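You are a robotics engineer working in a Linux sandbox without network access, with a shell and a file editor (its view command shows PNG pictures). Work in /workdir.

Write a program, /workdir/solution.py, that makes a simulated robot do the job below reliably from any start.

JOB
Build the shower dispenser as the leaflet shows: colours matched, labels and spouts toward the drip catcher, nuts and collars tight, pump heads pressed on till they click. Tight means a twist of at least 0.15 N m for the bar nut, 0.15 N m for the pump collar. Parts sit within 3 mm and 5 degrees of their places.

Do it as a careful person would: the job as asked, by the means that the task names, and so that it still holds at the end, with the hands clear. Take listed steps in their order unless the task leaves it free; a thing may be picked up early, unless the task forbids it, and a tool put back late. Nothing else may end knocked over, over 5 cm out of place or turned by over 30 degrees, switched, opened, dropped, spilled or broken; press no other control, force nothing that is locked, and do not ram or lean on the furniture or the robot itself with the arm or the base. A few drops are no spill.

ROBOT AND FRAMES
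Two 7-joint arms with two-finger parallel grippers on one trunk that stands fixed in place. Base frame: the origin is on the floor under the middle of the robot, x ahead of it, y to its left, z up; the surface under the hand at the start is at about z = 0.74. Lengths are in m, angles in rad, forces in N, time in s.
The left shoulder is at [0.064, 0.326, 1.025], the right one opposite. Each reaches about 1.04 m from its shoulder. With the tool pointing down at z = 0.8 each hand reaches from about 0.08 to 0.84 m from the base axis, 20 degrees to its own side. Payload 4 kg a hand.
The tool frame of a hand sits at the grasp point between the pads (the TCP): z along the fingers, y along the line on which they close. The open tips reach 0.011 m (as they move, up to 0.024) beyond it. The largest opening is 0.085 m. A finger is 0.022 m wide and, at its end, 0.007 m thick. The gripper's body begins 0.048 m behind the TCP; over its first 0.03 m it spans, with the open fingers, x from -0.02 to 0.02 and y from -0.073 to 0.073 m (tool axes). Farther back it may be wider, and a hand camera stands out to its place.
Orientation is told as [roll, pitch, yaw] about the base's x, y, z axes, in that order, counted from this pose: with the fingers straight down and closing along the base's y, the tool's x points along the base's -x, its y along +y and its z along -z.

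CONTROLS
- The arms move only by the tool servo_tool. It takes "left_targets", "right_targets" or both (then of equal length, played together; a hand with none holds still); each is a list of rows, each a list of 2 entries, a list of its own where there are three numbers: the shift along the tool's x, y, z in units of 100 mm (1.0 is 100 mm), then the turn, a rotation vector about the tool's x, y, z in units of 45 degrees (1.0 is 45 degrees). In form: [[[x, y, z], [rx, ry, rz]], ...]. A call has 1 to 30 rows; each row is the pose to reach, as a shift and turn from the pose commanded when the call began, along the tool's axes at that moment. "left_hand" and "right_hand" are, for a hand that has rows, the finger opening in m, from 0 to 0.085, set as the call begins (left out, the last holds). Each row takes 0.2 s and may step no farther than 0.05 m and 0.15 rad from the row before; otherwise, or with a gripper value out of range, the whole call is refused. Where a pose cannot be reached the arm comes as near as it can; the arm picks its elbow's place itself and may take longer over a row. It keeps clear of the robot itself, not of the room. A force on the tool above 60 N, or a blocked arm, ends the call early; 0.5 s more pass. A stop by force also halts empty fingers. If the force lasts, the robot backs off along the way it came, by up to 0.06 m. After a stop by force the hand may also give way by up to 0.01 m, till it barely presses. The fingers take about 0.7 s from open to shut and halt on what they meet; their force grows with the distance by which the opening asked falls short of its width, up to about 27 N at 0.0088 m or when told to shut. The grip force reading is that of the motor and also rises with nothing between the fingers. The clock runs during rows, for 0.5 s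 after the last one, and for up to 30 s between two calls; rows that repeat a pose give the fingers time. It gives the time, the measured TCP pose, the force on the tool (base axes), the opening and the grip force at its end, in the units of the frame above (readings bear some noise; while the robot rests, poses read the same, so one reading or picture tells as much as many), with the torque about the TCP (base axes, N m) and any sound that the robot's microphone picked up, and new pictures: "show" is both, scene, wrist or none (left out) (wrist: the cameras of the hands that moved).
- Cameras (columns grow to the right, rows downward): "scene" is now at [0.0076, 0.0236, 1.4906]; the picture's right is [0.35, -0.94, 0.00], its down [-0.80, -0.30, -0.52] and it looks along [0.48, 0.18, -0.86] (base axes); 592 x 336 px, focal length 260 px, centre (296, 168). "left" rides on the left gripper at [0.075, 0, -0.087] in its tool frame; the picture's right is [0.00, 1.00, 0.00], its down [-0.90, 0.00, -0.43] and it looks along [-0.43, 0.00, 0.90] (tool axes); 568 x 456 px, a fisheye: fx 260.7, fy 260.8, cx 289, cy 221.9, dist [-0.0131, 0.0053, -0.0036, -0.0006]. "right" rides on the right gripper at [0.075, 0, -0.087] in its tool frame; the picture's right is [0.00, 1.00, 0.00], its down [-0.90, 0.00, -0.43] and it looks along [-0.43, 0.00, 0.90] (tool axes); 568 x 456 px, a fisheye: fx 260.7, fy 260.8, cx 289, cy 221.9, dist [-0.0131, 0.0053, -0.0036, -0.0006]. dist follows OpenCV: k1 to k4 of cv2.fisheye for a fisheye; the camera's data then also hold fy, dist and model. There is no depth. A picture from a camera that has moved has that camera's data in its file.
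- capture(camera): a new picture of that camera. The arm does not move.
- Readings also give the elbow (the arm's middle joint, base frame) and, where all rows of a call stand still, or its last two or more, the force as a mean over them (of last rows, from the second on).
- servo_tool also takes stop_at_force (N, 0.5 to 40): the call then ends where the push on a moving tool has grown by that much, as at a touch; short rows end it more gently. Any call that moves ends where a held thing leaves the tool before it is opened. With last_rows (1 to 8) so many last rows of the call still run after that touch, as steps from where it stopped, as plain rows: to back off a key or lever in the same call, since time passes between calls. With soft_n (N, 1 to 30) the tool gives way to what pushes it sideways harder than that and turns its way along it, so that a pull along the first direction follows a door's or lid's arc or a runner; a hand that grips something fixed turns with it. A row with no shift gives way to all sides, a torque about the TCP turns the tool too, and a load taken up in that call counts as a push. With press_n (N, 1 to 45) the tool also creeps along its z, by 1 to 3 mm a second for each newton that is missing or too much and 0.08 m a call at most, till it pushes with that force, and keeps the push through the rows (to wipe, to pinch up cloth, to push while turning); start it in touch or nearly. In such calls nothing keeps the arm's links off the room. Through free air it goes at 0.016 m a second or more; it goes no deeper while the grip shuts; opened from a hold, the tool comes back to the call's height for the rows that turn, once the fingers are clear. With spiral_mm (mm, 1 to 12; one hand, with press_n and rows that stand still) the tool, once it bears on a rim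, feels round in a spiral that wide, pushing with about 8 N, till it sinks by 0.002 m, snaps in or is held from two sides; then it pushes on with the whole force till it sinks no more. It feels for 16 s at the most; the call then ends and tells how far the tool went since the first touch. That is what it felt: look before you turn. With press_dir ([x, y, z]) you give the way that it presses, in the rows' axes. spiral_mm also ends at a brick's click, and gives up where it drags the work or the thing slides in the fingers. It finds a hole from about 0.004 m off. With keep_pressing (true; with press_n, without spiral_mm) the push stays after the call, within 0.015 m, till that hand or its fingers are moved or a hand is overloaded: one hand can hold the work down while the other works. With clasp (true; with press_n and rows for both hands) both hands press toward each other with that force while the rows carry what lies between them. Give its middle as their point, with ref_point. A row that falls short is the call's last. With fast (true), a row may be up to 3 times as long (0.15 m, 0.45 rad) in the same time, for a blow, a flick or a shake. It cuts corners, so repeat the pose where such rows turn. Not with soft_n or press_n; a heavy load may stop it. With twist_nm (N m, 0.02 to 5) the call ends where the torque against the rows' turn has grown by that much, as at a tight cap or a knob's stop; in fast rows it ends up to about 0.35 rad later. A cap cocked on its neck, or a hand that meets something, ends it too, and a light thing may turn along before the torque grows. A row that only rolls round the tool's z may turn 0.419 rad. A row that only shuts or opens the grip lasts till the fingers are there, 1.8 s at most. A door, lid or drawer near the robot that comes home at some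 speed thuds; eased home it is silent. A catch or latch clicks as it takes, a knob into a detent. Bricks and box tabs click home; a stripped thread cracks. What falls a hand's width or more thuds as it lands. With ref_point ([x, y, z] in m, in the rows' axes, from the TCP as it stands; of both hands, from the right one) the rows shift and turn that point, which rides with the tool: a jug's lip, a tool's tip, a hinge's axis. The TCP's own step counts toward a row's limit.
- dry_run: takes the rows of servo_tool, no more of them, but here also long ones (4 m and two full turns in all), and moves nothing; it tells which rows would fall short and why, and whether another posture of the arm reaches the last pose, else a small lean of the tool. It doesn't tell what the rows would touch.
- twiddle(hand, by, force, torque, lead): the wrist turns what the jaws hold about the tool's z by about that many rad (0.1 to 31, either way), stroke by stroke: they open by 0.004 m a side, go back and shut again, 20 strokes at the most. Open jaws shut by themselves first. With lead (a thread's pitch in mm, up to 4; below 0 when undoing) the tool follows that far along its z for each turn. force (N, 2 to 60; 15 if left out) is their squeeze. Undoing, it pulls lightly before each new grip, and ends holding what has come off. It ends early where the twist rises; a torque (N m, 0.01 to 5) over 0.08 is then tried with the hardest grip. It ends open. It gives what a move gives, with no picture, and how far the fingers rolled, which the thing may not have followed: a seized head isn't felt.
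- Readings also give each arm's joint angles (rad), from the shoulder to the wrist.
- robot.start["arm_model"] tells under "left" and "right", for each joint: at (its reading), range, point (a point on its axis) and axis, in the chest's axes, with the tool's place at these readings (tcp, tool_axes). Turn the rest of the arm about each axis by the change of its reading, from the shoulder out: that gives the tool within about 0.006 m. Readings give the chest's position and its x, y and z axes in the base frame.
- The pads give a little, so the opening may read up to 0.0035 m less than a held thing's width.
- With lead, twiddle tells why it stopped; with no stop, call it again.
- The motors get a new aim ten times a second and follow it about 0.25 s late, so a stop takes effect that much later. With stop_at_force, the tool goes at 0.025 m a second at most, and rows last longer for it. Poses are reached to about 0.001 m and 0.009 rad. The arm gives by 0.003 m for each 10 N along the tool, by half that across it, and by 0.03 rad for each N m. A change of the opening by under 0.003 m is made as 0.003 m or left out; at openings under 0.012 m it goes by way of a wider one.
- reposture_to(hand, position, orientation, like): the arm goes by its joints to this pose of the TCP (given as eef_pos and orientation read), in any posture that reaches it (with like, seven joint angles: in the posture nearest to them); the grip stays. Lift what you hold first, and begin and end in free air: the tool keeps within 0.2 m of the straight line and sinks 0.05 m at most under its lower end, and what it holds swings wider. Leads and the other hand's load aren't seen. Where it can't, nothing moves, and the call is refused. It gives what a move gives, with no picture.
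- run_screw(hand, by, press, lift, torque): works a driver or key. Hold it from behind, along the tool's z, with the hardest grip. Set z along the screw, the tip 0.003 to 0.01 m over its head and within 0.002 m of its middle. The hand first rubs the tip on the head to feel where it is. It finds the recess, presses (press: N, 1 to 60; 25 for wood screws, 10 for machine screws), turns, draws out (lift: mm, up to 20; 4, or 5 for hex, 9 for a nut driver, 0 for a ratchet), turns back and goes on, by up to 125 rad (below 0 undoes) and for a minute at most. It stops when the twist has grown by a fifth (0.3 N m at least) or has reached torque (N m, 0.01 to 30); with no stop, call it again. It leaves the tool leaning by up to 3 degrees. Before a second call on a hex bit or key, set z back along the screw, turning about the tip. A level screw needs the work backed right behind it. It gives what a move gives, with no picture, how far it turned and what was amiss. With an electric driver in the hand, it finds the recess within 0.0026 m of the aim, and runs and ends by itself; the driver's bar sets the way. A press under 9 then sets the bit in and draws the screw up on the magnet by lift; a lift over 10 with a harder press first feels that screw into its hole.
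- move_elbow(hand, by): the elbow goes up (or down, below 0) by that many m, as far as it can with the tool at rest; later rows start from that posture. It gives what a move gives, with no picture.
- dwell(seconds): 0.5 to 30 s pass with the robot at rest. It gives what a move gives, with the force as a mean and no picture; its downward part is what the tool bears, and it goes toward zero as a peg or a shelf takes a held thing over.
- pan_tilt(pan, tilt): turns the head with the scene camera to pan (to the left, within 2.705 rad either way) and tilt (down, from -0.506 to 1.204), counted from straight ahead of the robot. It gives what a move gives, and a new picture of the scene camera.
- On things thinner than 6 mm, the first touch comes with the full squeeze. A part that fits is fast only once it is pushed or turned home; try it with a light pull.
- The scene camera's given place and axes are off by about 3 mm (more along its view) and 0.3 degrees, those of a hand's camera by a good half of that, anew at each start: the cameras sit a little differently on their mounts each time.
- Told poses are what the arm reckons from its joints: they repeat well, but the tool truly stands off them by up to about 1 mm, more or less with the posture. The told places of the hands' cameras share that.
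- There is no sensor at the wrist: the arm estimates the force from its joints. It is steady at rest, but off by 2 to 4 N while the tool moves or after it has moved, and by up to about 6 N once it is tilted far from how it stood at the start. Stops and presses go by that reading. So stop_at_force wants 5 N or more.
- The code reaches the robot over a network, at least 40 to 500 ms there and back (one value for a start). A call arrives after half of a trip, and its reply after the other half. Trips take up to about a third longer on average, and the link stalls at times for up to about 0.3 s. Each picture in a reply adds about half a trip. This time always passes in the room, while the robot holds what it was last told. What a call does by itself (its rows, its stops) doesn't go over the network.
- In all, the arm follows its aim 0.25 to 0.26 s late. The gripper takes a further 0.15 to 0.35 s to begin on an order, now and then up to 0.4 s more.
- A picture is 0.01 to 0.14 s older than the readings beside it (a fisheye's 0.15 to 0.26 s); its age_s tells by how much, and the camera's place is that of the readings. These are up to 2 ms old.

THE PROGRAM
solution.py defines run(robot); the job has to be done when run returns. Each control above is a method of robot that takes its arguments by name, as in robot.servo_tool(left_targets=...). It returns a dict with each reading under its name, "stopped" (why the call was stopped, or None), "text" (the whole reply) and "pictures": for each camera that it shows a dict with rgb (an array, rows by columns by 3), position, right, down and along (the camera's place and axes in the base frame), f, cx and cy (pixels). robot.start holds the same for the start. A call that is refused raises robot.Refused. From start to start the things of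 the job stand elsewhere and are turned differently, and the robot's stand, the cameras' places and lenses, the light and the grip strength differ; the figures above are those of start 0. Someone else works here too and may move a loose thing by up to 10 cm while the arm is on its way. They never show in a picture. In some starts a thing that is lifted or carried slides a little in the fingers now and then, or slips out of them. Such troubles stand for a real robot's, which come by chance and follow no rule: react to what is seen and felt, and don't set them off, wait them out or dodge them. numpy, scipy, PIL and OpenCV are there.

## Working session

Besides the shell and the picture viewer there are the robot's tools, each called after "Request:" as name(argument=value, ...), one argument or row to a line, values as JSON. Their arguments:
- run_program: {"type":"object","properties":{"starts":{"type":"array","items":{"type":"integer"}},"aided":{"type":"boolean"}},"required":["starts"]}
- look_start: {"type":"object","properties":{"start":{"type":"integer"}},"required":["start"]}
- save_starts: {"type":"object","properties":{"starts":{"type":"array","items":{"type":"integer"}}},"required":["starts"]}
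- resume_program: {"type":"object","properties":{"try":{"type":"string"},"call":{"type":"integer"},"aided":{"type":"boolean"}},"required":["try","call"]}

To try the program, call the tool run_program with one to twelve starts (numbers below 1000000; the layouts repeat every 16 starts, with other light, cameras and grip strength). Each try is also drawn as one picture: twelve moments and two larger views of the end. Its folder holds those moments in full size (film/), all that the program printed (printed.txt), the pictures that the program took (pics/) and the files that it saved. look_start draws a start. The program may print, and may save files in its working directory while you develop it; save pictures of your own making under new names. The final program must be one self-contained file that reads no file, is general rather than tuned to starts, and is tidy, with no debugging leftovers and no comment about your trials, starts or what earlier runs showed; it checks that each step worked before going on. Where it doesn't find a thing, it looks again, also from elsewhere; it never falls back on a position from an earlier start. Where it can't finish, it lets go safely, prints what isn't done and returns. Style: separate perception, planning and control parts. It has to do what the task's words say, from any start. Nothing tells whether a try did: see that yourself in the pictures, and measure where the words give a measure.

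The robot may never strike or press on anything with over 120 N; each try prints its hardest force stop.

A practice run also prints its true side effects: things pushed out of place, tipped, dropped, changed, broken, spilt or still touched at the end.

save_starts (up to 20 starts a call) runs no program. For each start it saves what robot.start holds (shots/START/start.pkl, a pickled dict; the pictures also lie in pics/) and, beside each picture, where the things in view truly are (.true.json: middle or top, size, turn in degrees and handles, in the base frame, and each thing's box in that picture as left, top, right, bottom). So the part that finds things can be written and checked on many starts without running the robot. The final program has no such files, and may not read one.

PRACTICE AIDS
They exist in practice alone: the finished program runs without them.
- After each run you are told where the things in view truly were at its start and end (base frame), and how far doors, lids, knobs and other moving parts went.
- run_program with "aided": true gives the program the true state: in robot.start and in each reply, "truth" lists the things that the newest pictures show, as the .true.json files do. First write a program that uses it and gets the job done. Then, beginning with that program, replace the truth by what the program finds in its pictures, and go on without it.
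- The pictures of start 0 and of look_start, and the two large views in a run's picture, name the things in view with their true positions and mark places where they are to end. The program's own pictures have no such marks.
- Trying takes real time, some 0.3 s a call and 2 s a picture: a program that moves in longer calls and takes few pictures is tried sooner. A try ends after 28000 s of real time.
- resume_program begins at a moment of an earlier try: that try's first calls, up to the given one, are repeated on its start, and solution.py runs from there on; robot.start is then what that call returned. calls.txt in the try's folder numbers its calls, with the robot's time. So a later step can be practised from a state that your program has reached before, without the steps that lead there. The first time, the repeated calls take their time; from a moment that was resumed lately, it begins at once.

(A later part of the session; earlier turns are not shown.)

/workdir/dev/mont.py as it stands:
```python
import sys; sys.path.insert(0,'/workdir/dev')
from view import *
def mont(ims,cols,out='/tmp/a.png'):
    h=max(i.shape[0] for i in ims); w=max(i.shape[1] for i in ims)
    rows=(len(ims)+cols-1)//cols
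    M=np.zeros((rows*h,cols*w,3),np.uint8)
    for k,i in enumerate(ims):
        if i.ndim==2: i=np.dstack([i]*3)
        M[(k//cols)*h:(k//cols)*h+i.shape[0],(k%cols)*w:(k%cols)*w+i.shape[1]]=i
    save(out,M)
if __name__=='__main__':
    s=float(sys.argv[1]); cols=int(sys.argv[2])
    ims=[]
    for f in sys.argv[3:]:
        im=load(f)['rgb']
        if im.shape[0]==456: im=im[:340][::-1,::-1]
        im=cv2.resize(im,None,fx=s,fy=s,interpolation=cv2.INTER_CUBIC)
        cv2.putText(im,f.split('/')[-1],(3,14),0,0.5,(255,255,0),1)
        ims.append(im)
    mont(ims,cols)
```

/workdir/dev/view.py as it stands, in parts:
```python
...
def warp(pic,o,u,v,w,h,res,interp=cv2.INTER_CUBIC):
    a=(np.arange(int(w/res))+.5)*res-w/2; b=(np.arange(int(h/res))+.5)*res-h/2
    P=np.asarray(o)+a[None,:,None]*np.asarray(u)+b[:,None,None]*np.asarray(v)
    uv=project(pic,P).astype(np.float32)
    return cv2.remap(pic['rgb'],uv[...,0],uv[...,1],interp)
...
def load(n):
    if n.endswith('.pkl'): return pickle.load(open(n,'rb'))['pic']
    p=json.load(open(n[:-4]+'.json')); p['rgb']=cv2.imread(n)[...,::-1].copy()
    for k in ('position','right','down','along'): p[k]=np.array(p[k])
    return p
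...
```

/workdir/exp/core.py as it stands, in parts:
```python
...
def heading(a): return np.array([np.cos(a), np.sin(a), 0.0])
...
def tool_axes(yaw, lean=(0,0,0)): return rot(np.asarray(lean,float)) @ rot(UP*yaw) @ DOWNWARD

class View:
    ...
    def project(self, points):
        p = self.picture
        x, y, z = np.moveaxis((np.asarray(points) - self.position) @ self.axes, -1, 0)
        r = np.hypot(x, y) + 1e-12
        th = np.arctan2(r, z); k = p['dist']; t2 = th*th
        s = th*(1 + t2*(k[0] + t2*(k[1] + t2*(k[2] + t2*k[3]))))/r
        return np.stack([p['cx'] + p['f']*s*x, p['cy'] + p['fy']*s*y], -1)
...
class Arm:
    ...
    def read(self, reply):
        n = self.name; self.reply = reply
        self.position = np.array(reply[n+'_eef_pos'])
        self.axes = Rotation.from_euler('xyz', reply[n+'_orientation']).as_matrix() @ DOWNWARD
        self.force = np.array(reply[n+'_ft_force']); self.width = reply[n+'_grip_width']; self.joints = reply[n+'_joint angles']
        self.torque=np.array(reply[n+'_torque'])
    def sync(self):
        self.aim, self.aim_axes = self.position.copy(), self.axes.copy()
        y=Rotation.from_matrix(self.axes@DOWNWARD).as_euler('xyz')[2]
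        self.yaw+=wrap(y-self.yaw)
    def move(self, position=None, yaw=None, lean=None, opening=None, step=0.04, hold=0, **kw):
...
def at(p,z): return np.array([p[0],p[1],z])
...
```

View /tmp/a.png

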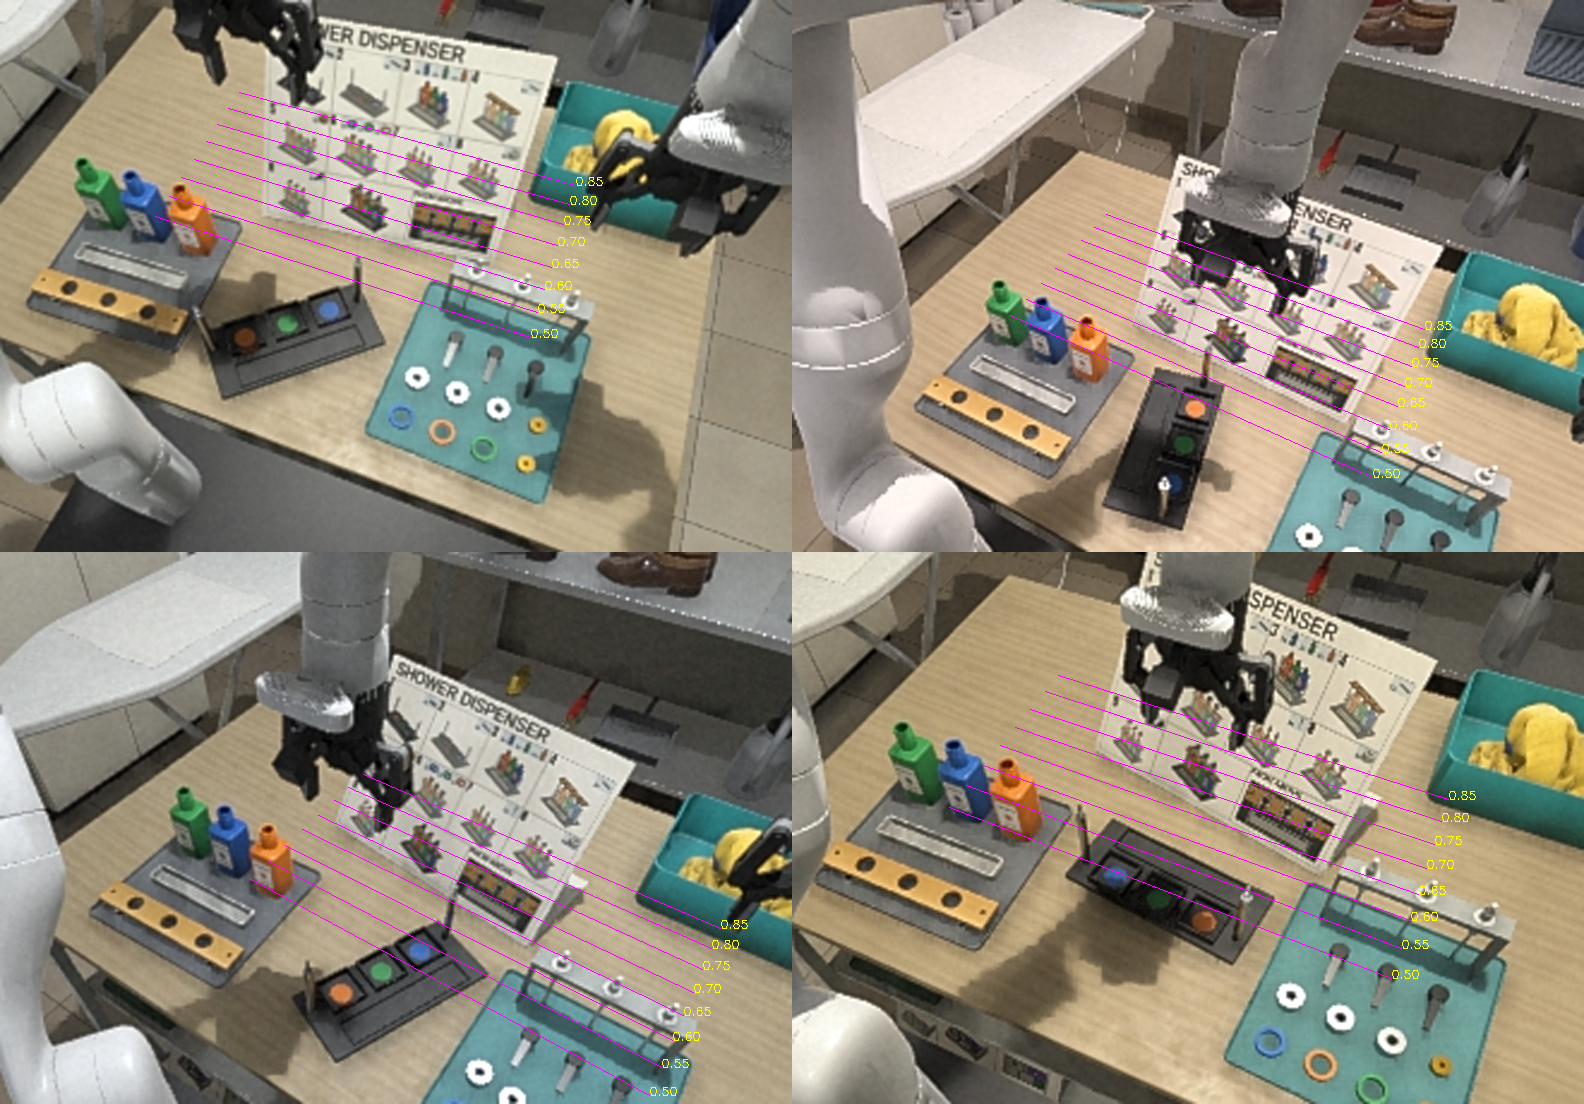

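```bash
cd /workdir; cat > /tmp/g.py <<'E'
import sys; sys.path.insert(0,'/workdir/dev')
from mont import *
from scipy.optimize import least_squares
for s,pts in ((1,[(396,103),(637,205),(335,276),(530,396)]),(8,[(1180-792,156),(1443-792,246),(1134-792,324),(1352-792,422)])):
    p=pickle.load(open(f'/workdir/shots/{s}/start.pkl','rb'))['pictures']['scene']
    uv=(np.array(pts)+.5)/2.4-.5+[150,0]
    def C(x):
        o=np.array([x[0],x[1],0.743]); u=np.array([-np.sin(x[2]),np.cos(x[2]),0]); v=np.array([np.cos(x[2])*np.cos(x[3]),np.sin(x[2])*np.cos(x[3]),np.sin(x[3])])
        return np.array([o+u*x[4]/2+v*x[5],o-u*x[4]/2+v*x[5],o+u*x[4]/2,o-u*x[4]/2])
    r=least_squares(lambda x:(project(p,C(x))-uv).ravel(),[.6,.2,0,1,.3,.25]); print(np.round(r.x,3),np.round(r.fun,1)); print(np.round(C(r.x),3))
E
python3 /tmp/g.py
```

```text
[ 0.659  0.343 -0.114  1.042  0.414  0.306] [-0.1 -0.3  0.3  0.4 -0.   0.4 -0.2 -0.5]
[[0.836 0.531 1.007]
 [0.789 0.12  1.007]
 [0.683 0.549 0.743]
 [0.636 0.137 0.743]]
[ 0.587  0.171 -0.029  1.032  0.421  0.296] [-0.   0.5  0.7 -0.1 -0.2 -0.  -0.7 -0.4]
[[ 0.745  0.377  0.997]
 [ 0.733 -0.044  0.997]
 [ 0.593  0.382  0.743]
 [ 0.581 -0.039  0.743]]
```

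```bash
cd /workdir; cat > exp/d1.py <<'E'
import json
def run(robot):
    R=Arm(robot,'right'); R.move(at(R.aim,1.15)); R.move([0.25,-0.58,1.15])
    L=Arm(robot,'left')
    if L.joints[1]<0:
        L.read(robot.reposture_to(hand='left',position=[0.45,0.3,1.1],orientation=[0,0,0],like=[-0.2,0.3,-0.4,1.4,0.15,1.45,2.8])); L.sync()
    T={}; log=[]
    def look(tag,p,yaw,pitch=0.0,**kw):
        V=L.look(p,yaw,lean=heading(yaw+np.pi/2)*pitch,**kw)
        for t in L.reply.get('truth',[]): T[(t['name'],tuple(np.round(t['centre'],2)))]=t
        log.append(dict(tag=tag,pic=V.picture,p=L.position,axes=L.axes,w=L.width,truth=L.reply.get('truth'),q=L.joints))
    def down(tag,p,h,yaw=None,pitch=None,**kw):
        az=np.arctan2(p[1]-.33,p[0]-.06); yaw=az+np.pi if yaw is None else yaw
        if pitch is None: pitch=0.0 if np.hypot(p[1]-.33,p[0]-.06)<0.72 else 0.4
        A=tool_axes(yaw,heading(yaw+np.pi/2)*pitch); q=at(p,h)-A@[.075,0,-.087]
        if np.linalg.norm((q-L.aim)[:2])>0.005 and min(q[2],L.aim[2])<0.895:
            L.move(at(L.aim,max(L.aim[2],0.91))); L.move(at(q,max(q[2],0.91)),yaw,lean=heading(yaw+np.pi/2)*pitch)
        look(tag,q,yaw,pitch,**kw)
    for x,y in ((.36,.72),(.36,.5),(.36,.28),(.36,.06),(.36,-.16),(.52,-.08),(.52,.12),(.52,.32),(.52,.52),(.52,.72)): look('survey',[x,y,1.02],np.pi/2)
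    def get(n): return [t for k,t in T.items() if n in k[0]]
    f=np.array(get('gel')[0]['centre']); down('flask',f,1.0); down('flaskback',f+[.07,0,0],1.03,yaw=np.pi/2+0.3)
    down('catcher',get('catcher')[0]['centre'],0.99,yaw=np.pi/2); down('bar',get('locking')[0]['centre'],0.99,yaw=np.pi/2)
    s=get('stand')[0]; sy=np.radians(s['yaw']); o=np.array(s['centre'])+0.027*heading(sy+np.pi/2); az=np.arctan2(o[1]-.33,o[0]-.06)
    for k in range(4): down('cal',o,0.99,yaw=az+0.8+k*1.57)
    down('cal',o,1.03,yaw=az+4.7,pitch=0.45); down('cal',o,1.12,yaw=az+3.14); down('cal',o,1.03,yaw=az+1.57,pitch=0.45)
    down('ring',get('ring')[0]['centre'],0.93); down('nut',get('nut')[1]['centre'],0.93)
    c=get('collar')[0]; ty=np.radians(c['yaw']); c=np.array(c['centre']); down('collar',c+.065*heading(ty),0.93)
    for k in (0,2): down('head',c+.065*k*heading(ty)+0.088*heading(ty+np.pi/2),0.99)
    cs=sorted(get('core'),key=lambda t:-t['centre'][1])
    down('core',cs[0]['centre'],1.0); down('core',cs[-1]['centre'],1.02,pitch=0.5)
    pickle.dump(dict(log=log,truth=list(T.values())),open('data.pkl','wb'))
E
cat exp/core.py exp/d1.py > solution.py
```

```text
(no output)
```

Request:
run_program(
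  starts=[16,17,18,19,20,21,22,23,24,25,26,27],
  aided=true,
)

```text
start 16: the program ran to its end; ended at 88 s after 38 calls; force stops 0; side effects: none; picture: runs/016_start16/film.png
truly, at the start (base frame, m): dispenser stand middle [0.419, 0.262, 0.804], turned 69.0 degrees; drip catcher middle [0.416, 0.569, 0.753], turned -90.0 degrees; locking bar middle [0.341, 0.569, 0.76], turned -90.0 degrees; shampoo flask middle [0.506, 0.484, 0.808], turned -90.0 degrees; marker ring middle [0.327, -0.02, 0.748], turned -90.0 degrees; pump core middle [0.545, 0.02, 0.812], turned -90.0 degrees; conditioner flask middle [0.506, 0.654, 0.808], turned -90.0 degrees; marker ring middle [0.327, -0.085, 0.748], turned -90.0 degrees; pump core middle [0.545, -0.05, 0.812], turned -90.0 degrees; shower gel flask middle [0.506, 0.569, 0.808], turned -90.0 degrees; marker ring middle [0.327, 0.045, 0.748], turned -90.0 degrees; pump core middle [0.545, -0.12, 0.812], turned -90.0 degrees; bar nut middle [0.327, -0.148, 0.75], turned -90.0 degrees; bar nut middle [0.392, -0.148, 0.75], turned -90.0 degrees; pump collar middle [0.392, 0.045, 0.753], turned -90.0 degrees; pump head middle [0.46, 0.012, 0.755], turned -90.0 degrees
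truly, at the end (base frame, m): dispenser stand middle [0.419, 0.262, 0.804], turned 69.0 degrees; drip catcher middle [0.416, 0.569, 0.753], turned -90.0 degrees; locking bar middle [0.341, 0.569, 0.76], turned -90.0 degrees; shampoo flask middle [0.506, 0.484, 0.808], turned -90.0 degrees; marker ring middle [0.327, -0.02, 0.748], turned -90.0 degrees; pump core middle [0.545, 0.02, 0.812], turned -90.0 degrees; conditioner flask middle [0.506, 0.654, 0.808], turned -90.0 degrees; marker ring middle [0.327, -0.085, 0.748], turned -90.0 degrees; pump core middle [0.545, -0.05, 0.812], turned -90.0 degrees; shower gel flask middle [0.506, 0.569, 0.808], turned -90.0 degrees; marker ring middle [0.327, 0.045, 0.748], turned -90.0 degrees; pump core middle [0.545, -0.12, 0.812], turned -90.0 degrees; bar nut middle [0.327, -0.148, 0.75], turned -90.0 degrees; bar nut middle [0.392, -0.148, 0.75], turned -90.0 degrees; pump collar middle [0.392, 0.045, 0.753], turned -90.0 degrees; pump head middle [0.46, 0.012, 0.755], turned -90.0 degrees

start 17: the program ran to its end; ended at 94 s after 38 calls; force stops 0; side effects: none; picture: runs/016_start17/film.png
truly, at the start (base frame, m): dispenser stand middle [0.45, 0.269, 0.804], turned -23.0 degrees; drip catcher middle [0.419, 0.621, 0.753], turned -88.0 degrees; locking bar middle [0.344, 0.619, 0.76], turned -88.0 degrees; shampoo flask middle [0.512, 0.54, 0.808], turned -88.0 degrees; marker ring middle [0.327, 0.03, 0.748], turned -90.0 degrees; pump core middle [0.545, 0.07, 0.812], turned -90.0 degrees; conditioner flask middle [0.506, 0.709, 0.808], turned -88.0 degrees; marker ring middle [0.327, -0.035, 0.748], turned -90.0 degrees; pump core middle [0.545, 0.0, 0.812], turned -90.0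 degrees; shower gel flask middle [0.509, 0.625, 0.808], turned -88.0 degrees; marker ring middle [0.327, 0.095, 0.748], turned -90.0 degrees; pump core middle [0.545, -0.07, 0.812], turned -90.0 degrees; bar nut middle [0.327, -0.098, 0.75], turned -90.0 degrees; bar nut middle [0.392, -0.098, 0.75], turned -90.0 degrees; pump collar middle [0.392, 0.095, 0.753], turned -90.0 degrees; pump head middle [0.46, 0.062, 0.755], turned -90.0 degrees
truly, at the end (base frame, m): dispenser stand middle [0.45, 0.269, 0.804], turned -23.0 degrees; drip catcher middle [0.419, 0.621, 0.753], turned -88.0 degrees; locking bar middle [0.344, 0.619, 0.76], turned -88.0 degrees; shampoo flask middle [0.512, 0.54, 0.808], turned -88.0 degrees; marker ring middle [0.327, 0.03, 0.748], turned -90.0 degrees; pump core middle [0.545, 0.07, 0.812], turned -90.0 degrees; marker ring middle [0.327, -0.035, 0.748], turned -90.0 degrees; pump core middle [0.545, 0.0, 0.812], turned -90.0 degrees; shower gel flask middle [0.509, 0.625, 0.808], turned -88.0 degrees; marker ring middle [0.327, 0.095, 0.748], turned -90.0 degrees; pump core middle [0.545, -0.07, 0.812], turned -90.0 degrees; bar nut middle [0.327, -0.098, 0.75], turned -90.0 degrees; bar nut middle [0.392, -0.098, 0.75], turned -90.0 degrees; pump collar middle [0.392, 0.095, 0.753], turned -90.0 degrees; pump head middle [0.46, 0.062, 0.755], turned -90.0 degrees; pump collar middle [0.381, 0.042, 0.753], turned 10.0 degrees

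start 18: the program ran to its end; ended at 91 s after 42 calls; force stops 0; side effects: none; picture: runs/016_start18/film.png
truly, at the start (base frame, m): dispenser stand middle [0.507, 0.106, 0.804], turned -101.0 degrees; drip catcher middle [0.465, 0.42, 0.753], turned -90.0 degrees; locking bar middle [0.39, 0.42, 0.76], turned -90.0 degrees; shampoo flask middle [0.555, 0.335, 0.808], turned -90.0 degrees; marker ring middle [0.377, -0.17, 0.748], turned -90.0 degrees; pump core middle [0.595, -0.13, 0.812], turned -90.0 degrees; conditioner flask middle [0.555, 0.505, 0.808], turned -90.0 degrees; marker ring middle [0.377, -0.235, 0.748], turned -90.0 degrees; pump core middle [0.595, -0.2, 0.812], turned -90.0 degrees; shower gel flask middle [0.555, 0.42, 0.808], turned -90.0 degrees; marker ring middle [0.377, -0.105, 0.748], turned -90.0 degrees; pump core middle [0.595, -0.27, 0.812], turned -90.0 degrees; bar nut middle [0.377, -0.298, 0.75], turned -90.0 degrees; bar nut middle [0.442, -0.298, 0.75], turned -90.0 degrees; pump collar middle [0.442, -0.105, 0.753], turned -90.0 degrees; pump head middle [0.51, -0.138, 0.755], turned -90.0 degrees
truly, at the end (base frame, m): dispenser stand middle [0.507, 0.106, 0.804], turned -101.0 degrees; drip catcher middle [0.465, 0.42, 0.753], turned -90.0 degrees; locking bar middle [0.39, 0.42, 0.76], turned -90.0 degrees; shampoo flask middle [0.555, 0.335, 0.808], turned -90.0 degrees; marker ring middle [0.377, -0.17, 0.748], turned -90.0 degrees; pump core middle [0.595, -0.13, 0.812], turned -90.0 degrees; conditioner flask middle [0.555, 0.505, 0.808], turned -90.0 degrees; marker ring middle [0.377, -0.235, 0.748], turned -90.0 degrees; pump core middle [0.595, -0.2, 0.812], turned -90.0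 degrees; shower gel flask middle [0.555, 0.42, 0.808], turned -90.0 degrees; marker ring middle [0.377, -0.105, 0.748], turned -90.0 degrees; pump core middle [0.595, -0.27, 0.812], turned -90.0 degrees; bar nut middle [0.377, -0.298, 0.75], turned -90.0 degrees; bar nut middle [0.442, -0.298, 0.75], turned -90.0 degrees; pump collar middle [0.442, -0.105, 0.753], turned -90.0 degrees; pump head middle [0.51, -0.138, 0.755], turned -90.0 degrees

start 19: the program ran to its end; ended at 88 s after 38 calls; force stops 0; side effects: none; picture: runs/016_start19/film.png
truly, at the start (base frame, m): dispenser stand middle [0.449, 0.211, 0.804], turned 44.0 degrees; drip catcher middle [0.407, 0.554, 0.753], turned 92.0 degrees; locking bar middle [0.34, 0.52, 0.76], turned -90.0 degrees; shampoo flask middle [0.505, 0.435, 0.808], turned -90.0 degrees; marker ring middle [0.336, -0.056, 0.748], turned -90.0 degrees; pump core middle [0.554, -0.015, 0.812], turned -90.0 degrees; conditioner flask middle [0.505, 0.605, 0.808], turned -90.0 degrees; marker ring middle [0.336, -0.121, 0.748], turned -90.0 degrees; pump core middle [0.554, -0.085, 0.812], turned -90.0 degrees; shower gel flask middle [0.505, 0.52, 0.808], turned -90.0 degrees; marker ring middle [0.336, 0.009, 0.748], turned -90.0 degrees; pump core middle [0.554, -0.155, 0.812], turned -90.0 degrees; bar nut middle [0.336, -0.184, 0.75], turned -90.0 degrees; bar nut middle [0.401, -0.184, 0.75], turned -90.0 degrees; pump collar middle [0.401, 0.009, 0.753], turned -90.0 degrees; pump head middle [0.469, -0.024, 0.755], turned -90.0 degrees
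truly, at the end (base frame, m): dispenser stand middle [0.449, 0.211, 0.804], turned 44.0 degrees; drip catcher middle [0.407, 0.554, 0.753], turned 92.0 degrees; locking bar middle [0.34, 0.52, 0.76], turned -90.0 degrees; shampoo flask middle [0.505, 0.435, 0.808], turned -90.0 degrees; marker ring middle [0.336, -0.056, 0.748], turned -90.0 degrees; pump core middle [0.554, -0.015, 0.812], turned -90.0 degrees; conditioner flask middle [0.505, 0.605, 0.808], turned -90.0 degrees; marker ring middle [0.336, -0.121, 0.748], turned -90.0 degrees; pump core middle [0.554, -0.085, 0.812], turned -90.0 degrees; shower gel flask middle [0.505, 0.52, 0.808], turned -90.0 degrees; marker ring middle [0.336, 0.009, 0.748], turned -90.0 degrees; pump core middle [0.554, -0.155, 0.812], turned -90.0 degrees; bar nut middle [0.336, -0.184, 0.75], turned -90.0 degrees; bar nut middle [0.401, -0.184, 0.75], turned -90.0 degrees; pump collar middle [0.401, 0.009, 0.753], turned -90.0 degrees; pump head middle [0.469, -0.024, 0.755], turned -90.0 degrees

start 20: the program ran to its end; ended at 95 s after 38 calls; force stops 0; side effects: none; picture: runs/016_start20/film.png
truly, at the start (base frame, m): dispenser stand middle [0.461, 0.215, 0.804], turned -91.0 degrees; drip catcher middle [0.415, 0.52, 0.753], turned -90.0 degrees; locking bar middle [0.34, 0.52, 0.76], turned -90.0 degrees; shampoo flask middle [0.505, 0.435, 0.808], turned -90.0 degrees; marker ring middle [0.328, -0.062, 0.748], turned -87.0 degrees; pump core middle [0.544, -0.011, 0.812], turned -87.0 degrees; conditioner flask middle [0.505, 0.605, 0.808], turned -90.0 degrees; marker ring middle [0.332, -0.127, 0.748], turned -87.0 degrees; pump core middle [0.548, -0.081, 0.812], turned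 -87.0 degrees; shower gel flask middle [0.505, 0.52, 0.808], turned -90.0 degrees; marker ring middle [0.325, 0.003, 0.748], turned -87.0 degrees; pump core middle [0.551, -0.151, 0.812], turned -87.0 degrees; bar nut middle [0.335, -0.19, 0.75], turned -87.0 degrees; bar nut middle [0.4, -0.187, 0.75], turned -87.0 degrees; pump collar middle [0.39, 0.006, 0.753], turned -87.0 degrees; pump head middle [0.459, -0.023, 0.755], turned -87.0 degrees
truly, at the end (base frame, m): dispenser stand middle [0.461, 0.215, 0.804], turned -91.0 degrees; drip catcher middle [0.415, 0.52, 0.753], turned -90.0 degrees; locking bar middle [0.34, 0.52, 0.76], turned -90.0 degrees; shampoo flask middle [0.505, 0.435, 0.808], turned -90.0 degrees; marker ring middle [0.328, -0.062, 0.748], turned -87.0 degrees; pump core middle [0.544, -0.011, 0.812], turned -87.0 degrees; conditioner flask middle [0.505, 0.605, 0.808], turned -90.0 degrees; marker ring middle [0.332, -0.127, 0.748], turned -87.0 degrees; pump core middle [0.548, -0.081, 0.812], turned -87.0 degrees; shower gel flask middle [0.505, 0.52, 0.808], turned -90.0 degrees; marker ring middle [0.325, 0.003, 0.748], turned -87.0 degrees; pump core middle [0.551, -0.151, 0.812], turned -87.0 degrees; bar nut middle [0.335, -0.19, 0.75], turned -87.0 degrees; bar nut middle [0.4, -0.187, 0.75], turned -87.0 degrees; pump collar middle [0.39, 0.006, 0.753], turned -87.0 degrees; pump head middle [0.459, -0.023, 0.755], turned -87.0 degrees

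start 21: the program ran to its end; ended at 94 s after 38 calls; force stops 0; side effects: none; picture: runs/016_start21/film.png
truly, at the start (base frame, m): dispenser stand middle [0.463, 0.141, 0.804], turned -153.0 degrees; drip catcher middle [0.468, 0.455, 0.753], turned -90.0 degrees; locking bar middle [0.393, 0.455, 0.76], turned -90.0 degrees; shampoo flask middle [0.559, 0.371, 0.808], turned -90.0 degrees; marker ring middle [0.377, -0.12, 0.748], turned -90.0 degrees; pump core middle [0.595, -0.08, 0.812], turned -90.0 degrees; conditioner flask middle [0.558, 0.541, 0.808], turned -90.0 degrees; marker ring middle [0.377, -0.185, 0.748], turned -90.0 degrees; pump core middle [0.595, -0.15, 0.812], turned -90.0 degrees; shower gel flask middle [0.558, 0.456, 0.808], turned -90.0 degrees; marker ring middle [0.377, -0.055, 0.748], turned -90.0 degrees; pump core middle [0.595, -0.22, 0.812], turned -90.0 degrees; bar nut middle [0.377, -0.248, 0.75], turned -90.0 degrees; bar nut middle [0.442, -0.248, 0.75], turned -90.0 degrees; pump collar middle [0.442, -0.055, 0.753], turned -90.0 degrees; pump head middle [0.51, -0.088, 0.755], turned -90.0 degrees
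truly, at the end (base frame, m): dispenser stand middle [0.463, 0.141, 0.804], turned -153.0 degrees; drip catcher middle [0.468, 0.455, 0.753], turned -90.0 degrees; locking bar middle [0.393, 0.455, 0.76], turned -90.0 degrees; shampoo flask middle [0.559, 0.371, 0.808], turned -90.0 degrees; marker ring middle [0.377, -0.12, 0.748], turned -90.0 degrees; pump core middle [0.595, -0.08, 0.812], turned -90.0 degrees; conditioner flask middle [0.558, 0.541, 0.808], turned -90.0 degrees; marker ring middle [0.377, -0.185, 0.748], turned -90.0 degrees; pump core middle [0.595, -0.15, 0.812], turned -90.0 degrees; shower gel flask middle [0.558, 0.456, 0.808], turned -90.0 degrees; marker ring middle [0.377, -0.055, 0.748], turned -90.0 degrees; pump core middle [0.595, -0.22, 0.812], turned -90.0 degrees; bar nut middle [0.377, -0.248, 0.75], turned -90.0 degrees; bar nut middle [0.442, -0.248, 0.75], turned -90.0 degrees; pump collar middle [0.442, -0.055, 0.753], turned -90.0 degrees; pump head middle [0.51, -0.088, 0.755], turned -90.0 degrees

start 22: the program ran to its end; ended at 88 s after 38 calls; force stops 0; side effects: none; picture: runs/016_start22/film.png
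truly, at the start (base frame, m): dispenser stand middle [0.484, 0.226, 0.804], turned 11.0 degrees; drip catcher middle [0.468, 0.542, 0.753], turned -86.0 degrees; locking bar middle [0.393, 0.537, 0.76], turned -86.0 degrees; shampoo flask middle [0.563, 0.464, 0.808], turned -86.0 degrees; marker ring middle [0.376, -0.073, 0.748], turned -87.0 degrees; pump core middle [0.591, -0.02, 0.812], turned -87.0 degrees; conditioner flask middle [0.551, 0.633, 0.808], turned -86.0 degrees; marker ring middle [0.38, -0.138, 0.748], turned -87.0 degrees; pump core middle [0.595, -0.09, 0.812], turned -87.0 degrees; shower gel flask middle [0.557, 0.549, 0.808], turned -86.0 degrees; marker ring middle [0.372, -0.008, 0.748], turned -87.0 degrees; pump core middle [0.599, -0.16, 0.812], turned -87.0 degrees; bar nut middle [0.383, -0.2, 0.75], turned -87.0 degrees; bar nut middle [0.448, -0.197, 0.75], turned -87.0 degrees; pump collar middle [0.437, -0.004, 0.753], turned -87.0 degrees; pump head middle [0.506, -0.033, 0.755], turned -87.0 degrees
truly, at the end (base frame, m): dispenser stand middle [0.484, 0.226, 0.804], turned 11.0 degrees; drip catcher middle [0.468, 0.542, 0.753], turned -86.0 degrees; locking bar middle [0.393, 0.537, 0.76], turned -86.0 degrees; shampoo flask middle [0.563, 0.464, 0.808], turned -86.0 degrees; marker ring middle [0.376, -0.073, 0.748], turned -87.0 degrees; pump core middle [0.591, -0.02, 0.812], turned -87.0 degrees; conditioner flask middle [0.551, 0.633, 0.808], turned -86.0 degrees; marker ring middle [0.38, -0.138, 0.748], turned -87.0 degrees; pump core middle [0.595, -0.09, 0.812], turned -87.0 degrees; shower gel flask middle [0.557, 0.549, 0.808], turned -86.0 degrees; marker ring middle [0.372, -0.008, 0.748], turned -87.0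 degrees; pump core middle [0.599, -0.16, 0.812], turned -87.0 degrees; bar nut middle [0.383, -0.2, 0.75], turned -87.0 degrees; bar nut middle [0.448, -0.197, 0.75], turned -87.0 degrees; pump collar middle [0.437, -0.004, 0.753], turned -87.0 degrees; pump head middle [0.506, -0.033, 0.755], turned -87.0 degrees

start 23: the program ran to its end; ended at 101 s after 38 calls; force stops 0; side effects: none; picture: runs/016_start23/film.png
truly, at the start (base frame, m): dispenser stand middle [0.436, 0.308, 0.804], turned -92.0 degrees; drip catcher middle [0.425, 0.651, 0.753], turned -89.0 degrees; locking bar middle [0.35, 0.649, 0.76], turned -89.0 degrees; shampoo flask middle [0.516, 0.568, 0.808], turned -89.0 degrees; marker ring middle [0.327, 0.03, 0.748], turned -90.0 degrees; pump core middle [0.545, 0.07, 0.812], turned -90.0 degrees; conditioner flask middle [0.513, 0.738, 0.808], turned -89.0 degrees; marker ring middle [0.327, -0.035, 0.748], turned -90.0 degrees; pump core middle [0.545, 0.0, 0.812], turned -90.0 degrees; shower gel flask middle [0.515, 0.653, 0.808], turned -89.0 degrees; marker ring middle [0.327, 0.095, 0.748], turned -90.0 degrees; pump core middle [0.545, -0.07, 0.812], turned -90.0 degrees; bar nut middle [0.327, -0.098, 0.75], turned -90.0 degrees; bar nut middle [0.392, -0.098, 0.75], turned -90.0 degrees; pump collar middle [0.392, 0.095, 0.753], turned -90.0 degrees; pump head middle [0.46, 0.062, 0.755], turned -90.0 degrees
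truly, at the end (base frame, m): dispenser stand middle [0.436, 0.308, 0.804], turned -92.0 degrees; drip catcher middle [0.425, 0.651, 0.753], turned -89.0 degrees; locking bar middle [0.35, 0.649, 0.76], turned -89.0 degrees; shampoo flask middle [0.516, 0.568, 0.808], turned -89.0 degrees; marker ring middle [0.327, 0.03, 0.748], turned -90.0 degrees; pump core middle [0.545, 0.07, 0.812], turned -90.0 degrees; marker ring middle [0.327, -0.035, 0.748], turned -90.0 degrees; pump core middle [0.545, 0.0, 0.812], turned -90.0 degrees; shower gel flask middle [0.515, 0.653, 0.808], turned -89.0 degrees; marker ring middle [0.327, 0.095, 0.748], turned -90.0 degrees; pump core middle [0.545, -0.07, 0.812], turned -90.0 degrees; bar nut middle [0.327, -0.098, 0.75], turned -90.0 degrees; bar nut middle [0.392, -0.098, 0.75], turned -90.0 degrees; pump collar middle [0.392, 0.095, 0.753], turned -90.0 degrees; pump head middle [0.46, 0.062, 0.755], turned -90.0 degrees; pump collar middle [0.392, 0.03, 0.753], turned -90.0 degrees

start 24: the program ran to its end; ended at 88 s after 38 calls; force stops 0; side effects: none; picture: runs/016_start24/film.png
truly, at the start (base frame, m): dispenser stand middle [0.394, 0.202, 0.804], turned -169.0 degrees; drip catcher middle [0.368, 0.47, 0.753], turned -89.0 degrees; locking bar middle [0.293, 0.469, 0.76], turned -89.0 degrees; shampoo flask middle [0.459, 0.386, 0.808], turned -89.0 degrees; marker ring middle [0.281, -0.112, 0.748], turned -91.0 degrees; pump core middle [0.5, -0.076, 0.812], turned -91.0 degrees; conditioner flask middle [0.456, 0.556, 0.808], turned -89.0 degrees; marker ring middle [0.28, -0.177, 0.748], turned -91.0 degrees; pump core middle [0.498, -0.146, 0.812], turned -91.0 degrees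; shower gel flask middle [0.458, 0.471, 0.808], turned -89.0 degrees; marker ring middle [0.282, -0.047, 0.748], turned -91.0 degrees; pump core middle [0.497, -0.216, 0.812], turned -91.0 degrees; bar nut middle [0.279, -0.24, 0.75], turned -91.0 degrees; bar nut middle [0.344, -0.241, 0.75], turned -91.0 degrees; pump collar middle [0.347, -0.048, 0.753], turned -91.0 degrees; pump head middle [0.414, -0.082, 0.755], turned -91.0 degrees
truly, at the end (base frame, m): dispenser stand middle [0.394, 0.202, 0.804], turned -169.0 degrees; drip catcher middle [0.368, 0.47, 0.753], turned -89.0 degrees; locking bar middle [0.293, 0.469, 0.76], turned -89.0 degrees; shampoo flask middle [0.459, 0.386, 0.808], turned -89.0 degrees; marker ring middle [0.281, -0.112, 0.748], turned -91.0 degrees; pump core middle [0.5, -0.076, 0.812], turned -91.0 degrees; conditioner flask middle [0.456, 0.556, 0.808], turned -89.0 degrees; marker ring middle [0.28, -0.177, 0.748], turned -91.0 degrees; pump core middle [0.498, -0.146, 0.812], turned -91.0 degrees; shower gel flask middle [0.458, 0.471, 0.808], turned -89.0 degrees; marker ring middle [0.282, -0.047, 0.748], turned -91.0 degrees; pump core middle [0.497, -0.216, 0.812], turned -91.0 degrees; bar nut middle [0.279, -0.24, 0.75], turned -91.0 degrees; bar nut middle [0.344, -0.241, 0.75], turned -91.0 degrees; pump collar middle [0.347, -0.048, 0.753], turned -91.0 degrees; pump head middle [0.414, -0.082, 0.755], turned -91.0 degrees

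start 25: the program ran to its end; ended at 92 s after 38 calls; force stops 0; side effects: none; picture: runs/016_start25/film.png
truly, at the start (base frame, m): dispenser stand middle [0.448, 0.266, 0.804], turned -128.0 degrees; drip catcher middle [0.415, 0.57, 0.753], turned -90.0 degrees; locking bar middle [0.34, 0.57, 0.76], turned -90.0 degrees; shampoo flask middle [0.505, 0.485, 0.808], turned -90.0 degrees; marker ring middle [0.327, -0.02, 0.748], turned -90.0 degrees; pump core middle [0.545, 0.02, 0.812], turned -90.0 degrees; conditioner flask middle [0.505, 0.655, 0.808], turned -90.0 degrees; marker ring middle [0.327, -0.085, 0.748], turned -90.0 degrees; pump core middle [0.545, -0.05, 0.812], turned -90.0 degrees; shower gel flask middle [0.505, 0.57, 0.808], turned -90.0 degrees; marker ring middle [0.327, 0.045, 0.748], turned -90.0 degrees; pump core middle [0.545, -0.12, 0.812], turned -90.0 degrees; bar nut middle [0.327, -0.148, 0.75], turned -90.0 degrees; bar nut middle [0.392, -0.148, 0.75], turned -90.0 degrees; pump collar middle [0.392, 0.045, 0.753], turned -90.0 degrees; pump head middle [0.46, 0.012, 0.755], turned -90.0 degrees
truly, at the end (base frame, m): dispenser stand middle [0.448, 0.266, 0.804], turned -128.0 degrees; drip catcher middle [0.415, 0.57, 0.753], turned -90.0 degrees; locking bar middle [0.34, 0.57, 0.76], turned -90.0 degrees; shampoo flask middle [0.505, 0.485, 0.808], turned -90.0 degrees; marker ring middle [0.327, -0.02, 0.748], turned -90.0 degrees; pump core middle [0.545, 0.02, 0.812], turned -90.0 degrees; conditioner flask middle [0.505, 0.655, 0.808], turned -90.0 degrees; marker ring middle [0.327, -0.085, 0.748], turned -90.0 degrees; pump core middle [0.545, -0.05, 0.812], turned -90.0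 degrees; shower gel flask middle [0.505, 0.57, 0.808], turned -90.0 degrees; marker ring middle [0.327, 0.045, 0.748], turned -90.0 degrees; pump core middle [0.545, -0.12, 0.812], turned -90.0 degrees; bar nut middle [0.327, -0.148, 0.75], turned -90.0 degrees; bar nut middle [0.392, -0.148, 0.75], turned -90.0 degrees; pump collar middle [0.392, 0.045, 0.753], turned -90.0 degrees; pump head middle [0.46, 0.012, 0.755], turned -90.0 degrees

start 26: the program ran to its end; ended at 85 s after 38 calls; force stops 0; side effects: none; picture: runs/016_start26/film.png
truly, at the start (base frame, m): dispenser stand middle [0.451, 0.217, 0.804], turned -20.0 degrees; drip catcher middle [0.415, 0.52, 0.753], turned -90.0 degrees; locking bar middle [0.34, 0.52, 0.76], turned -90.0 degrees; shampoo flask middle [0.505, 0.435, 0.808], turned -90.0 degrees; marker ring middle [0.327, -0.07, 0.748], turned -90.0 degrees; pump core middle [0.545, -0.03, 0.812], turned -90.0 degrees; conditioner flask middle [0.505, 0.605, 0.808], turned -90.0 degrees; marker ring middle [0.327, -0.135, 0.748], turned -90.0 degrees; pump core middle [0.545, -0.1, 0.812], turned -90.0 degrees; shower gel flask middle [0.505, 0.52, 0.808], turned -90.0 degrees; marker ring middle [0.327, -0.005, 0.748], turned -90.0 degrees; pump core middle [0.545, -0.17, 0.812], turned -90.0 degrees; bar nut middle [0.327, -0.198, 0.75], turned -90.0 degrees; bar nut middle [0.392, -0.198, 0.75], turned -90.0 degrees; pump collar middle [0.392, -0.005, 0.753], turned -90.0 degrees; pump head middle [0.46, -0.038, 0.755], turned -90.0 degrees
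truly, at the end (base frame, m): dispenser stand middle [0.451, 0.217, 0.804], turned -20.0 degrees; drip catcher middle [0.415, 0.52, 0.753], turned -90.0 degrees; locking bar middle [0.34, 0.52, 0.76], turned -90.0 degrees; shampoo flask middle [0.505, 0.435, 0.808], turned -90.0 degrees; marker ring middle [0.327, -0.07, 0.748], turned -90.0 degrees; pump core middle [0.545, -0.03, 0.812], turned -90.0 degrees; conditioner flask middle [0.505, 0.605, 0.808], turned -90.0 degrees; marker ring middle [0.327, -0.135, 0.748], turned -90.0 degrees; pump core middle [0.545, -0.1, 0.812], turned -90.0 degrees; shower gel flask middle [0.505, 0.52, 0.808], turned -90.0 degrees; marker ring middle [0.327, -0.005, 0.748], turned -90.0 degrees; pump core middle [0.545, -0.17, 0.812], turned -90.0 degrees; bar nut middle [0.327, -0.198, 0.75], turned -90.0 degrees; bar nut middle [0.392, -0.198, 0.75], turned -90.0 degrees; pump collar middle [0.392, -0.005, 0.753], turned -90.0 degrees; pump head middle [0.46, -0.038, 0.755], turned -90.0 degrees

start 27: the program ran to its end; ended at 87 s after 38 calls; force stops 0; side effects: none; picture: runs/016_start27/film.png
truly, at the start (base frame, m): dispenser stand middle [0.547, 0.277, 0.804], turned 12.0 degrees; drip catcher middle [0.517, 0.584, 0.753], turned -83.0 degrees; locking bar middle [0.442, 0.557, 0.76], turned -87.0 degrees; shampoo flask middle [0.611, 0.48, 0.808], turned -87.0 degrees; marker ring middle [0.427, -0.02, 0.748], turned -90.0 degrees; pump core middle [0.645, 0.02, 0.812], turned -90.0 degrees; conditioner flask middle [0.603, 0.65, 0.808], turned -87.0 degrees; marker ring middle [0.427, -0.085, 0.748], turned -90.0 degrees; pump core middle [0.645, -0.05, 0.812], turned -90.0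 degrees; shower gel flask middle [0.607, 0.565, 0.808], turned -87.0 degrees; marker ring middle [0.427, 0.045, 0.748], turned -90.0 degrees; pump core middle [0.645, -0.12, 0.812], turned -90.0 degrees; bar nut middle [0.427, -0.148, 0.75], turned -90.0 degrees; bar nut middle [0.492, -0.148, 0.75], turned -90.0 degrees; pump collar middle [0.492, 0.045, 0.753], turned -90.0 degrees; pump head middle [0.56, 0.012, 0.755], turned -90.0 degrees
truly, at the end (base frame, m): dispenser stand middle [0.547, 0.277, 0.804], turned 12.0 degrees; drip catcher middle [0.517, 0.584, 0.753], turned -83.0 degrees; locking bar middle [0.442, 0.557, 0.76], turned -87.0 degrees; shampoo flask middle [0.611, 0.48, 0.808], turned -87.0 degrees; marker ring middle [0.427, -0.02, 0.748], turned -90.0 degrees; pump core middle [0.645, 0.02, 0.812], turned -90.0 degrees; conditioner flask middle [0.603, 0.65, 0.808], turned -87.0 degrees; marker ring middle [0.427, -0.085, 0.748], turned -90.0 degrees; pump core middle [0.645, -0.05, 0.812], turned -90.0 degrees; shower gel flask middle [0.607, 0.565, 0.808], turned -87.0 degrees; marker ring middle [0.427, 0.045, 0.748], turned -90.0 degrees; pump core middle [0.645, -0.12, 0.812], turned -90.0 degrees; bar nut middle [0.427, -0.148, 0.75], turned -90.0 degrees; bar nut middle [0.492, -0.148, 0.75], turned -90.0 degrees; pump collar middle [0.492, 0.045, 0.753], turned -90.0 degrees; pump head middle [0.56, 0.012, 0.755], turned -90.0 degrees
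```

```bash
cd /workdir; ls runs; du -sh runs; df -h /workdir | tail -1
```

```text
002_start1
003_start0
004_start4
005_start4
006_start0
007_start4
008_start4
009_start4
010_start4
011_start4
012_start4
013_start4
014_start4
015_start4
016_start16
016_start17
016_start18
016_start19
016_start20
016_start21
016_start22
016_start23
016_start24
016_start25
016_start26
016_start27
597M	runs
/dev/vda        252G  2.1G   80G   3% /
```

```bash
cd /workdir; cat > /tmp/g.py <<'E'
import sys; sys.path.insert(0,'/workdir/dev')
from mont import *
ims=[]
for s in range(16,28):
    d=pickle.load(open(f'/workdir/runs/016_start{s}/data.pkl','rb'))
    c=[t for t in d['truth'] if 'core' in t['name']]; c=np.mean([t['centre'] for t in c],0)
    o=np.array([c[0]-.11,c[1]-.02,0.755])
    sv=[l for l in d['log'] if l['tag']=='survey']
    best=min(sv,key=lambda l:np.linalg.norm((l['pic']['position']+[0,.035,0]-o)[:2]*[.6,1]))
    im=warp(best['pic'],o,[0,-1,0],[-1,0,0],.36,.32,.0009).copy(); cv2.putText(im,str(s),(3,14),0,0.5,(255,255,0),1); ims.append(im)
mont(ims,4)
E
python3 /tmp/g.py
```

```text
(no output)
```

View /tmp/a.png

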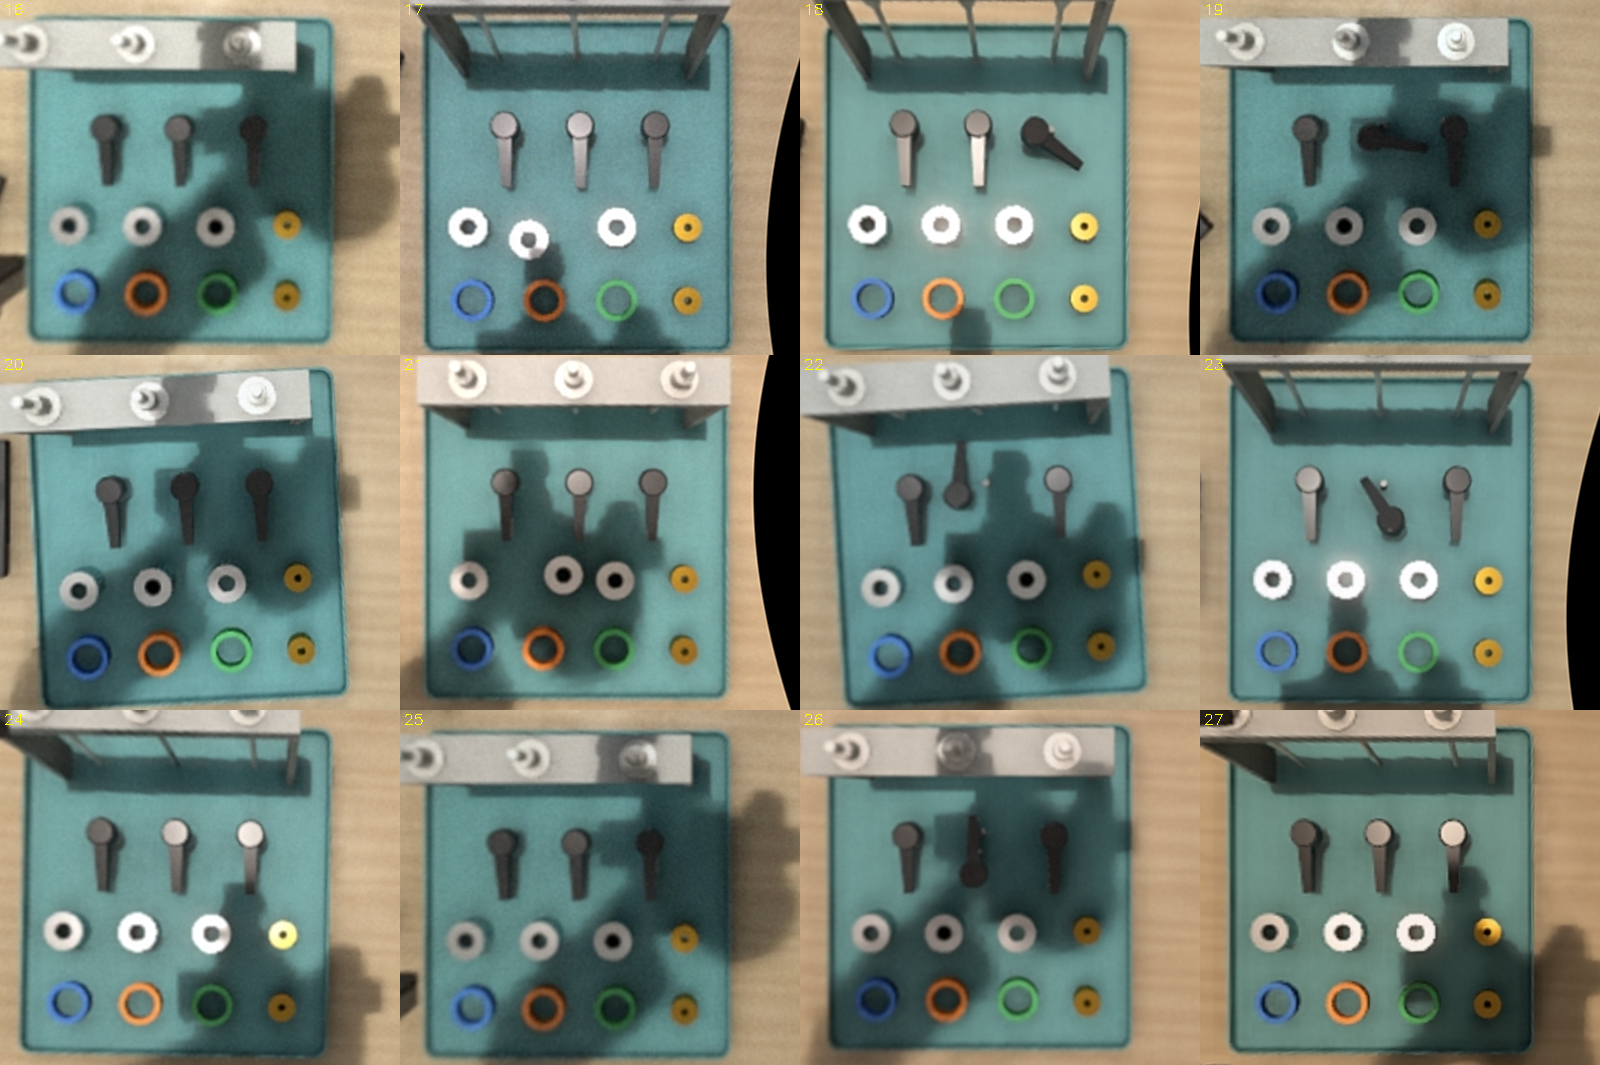

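```bash
cd /workdir; cat > /tmp/g.py <<'E'
import sys; sys.path.insert(0,'/workdir/dev')
from mont import *
ims=[]
for s,(u,v) in ((18,(1048-800,140)),(19,(1385-1200,138)),(22,(958-800,480-355)),(23,(1385-1200,510-355)),(26,(973-800,855-710))):
    d=pickle.load(open(f'/workdir/runs/016_start{s}/data.pkl','rb'))
    c=[t for t in d['truth'] if 'core' in t['name']]; c=np.mean([t['centre'] for t in c],0)
    o=np.array([c[0]-.11+.16-v*.0009,c[1]-.02+.18-u*.0009,0.755])
    L=[l for l in d['log'] if l['tag'] in('ring','nut','collar','head')]
    for l in L:
        p=l['pic']; r=o-p['position']; r/=np.linalg.norm(r); a=np.cross(r,[0,0,1]); a/=np.linalg.norm(a); b=np.cross(r,a)
        im=warp(p,o,a,b,.1,.07,.00032); im=(np.clip(im/200.,0,1)**.6*255).astype(np.uint8).copy(); cv2.putText(im,f'{s} {l["tag"]} {np.degrees(np.arccos(-r[2])):.0f}',(3,14),0,0.5,(255,255,0),1); ims.append(im)
mont(ims,5)
E
python3 /tmp/g.py
```

```text
(no output)
```

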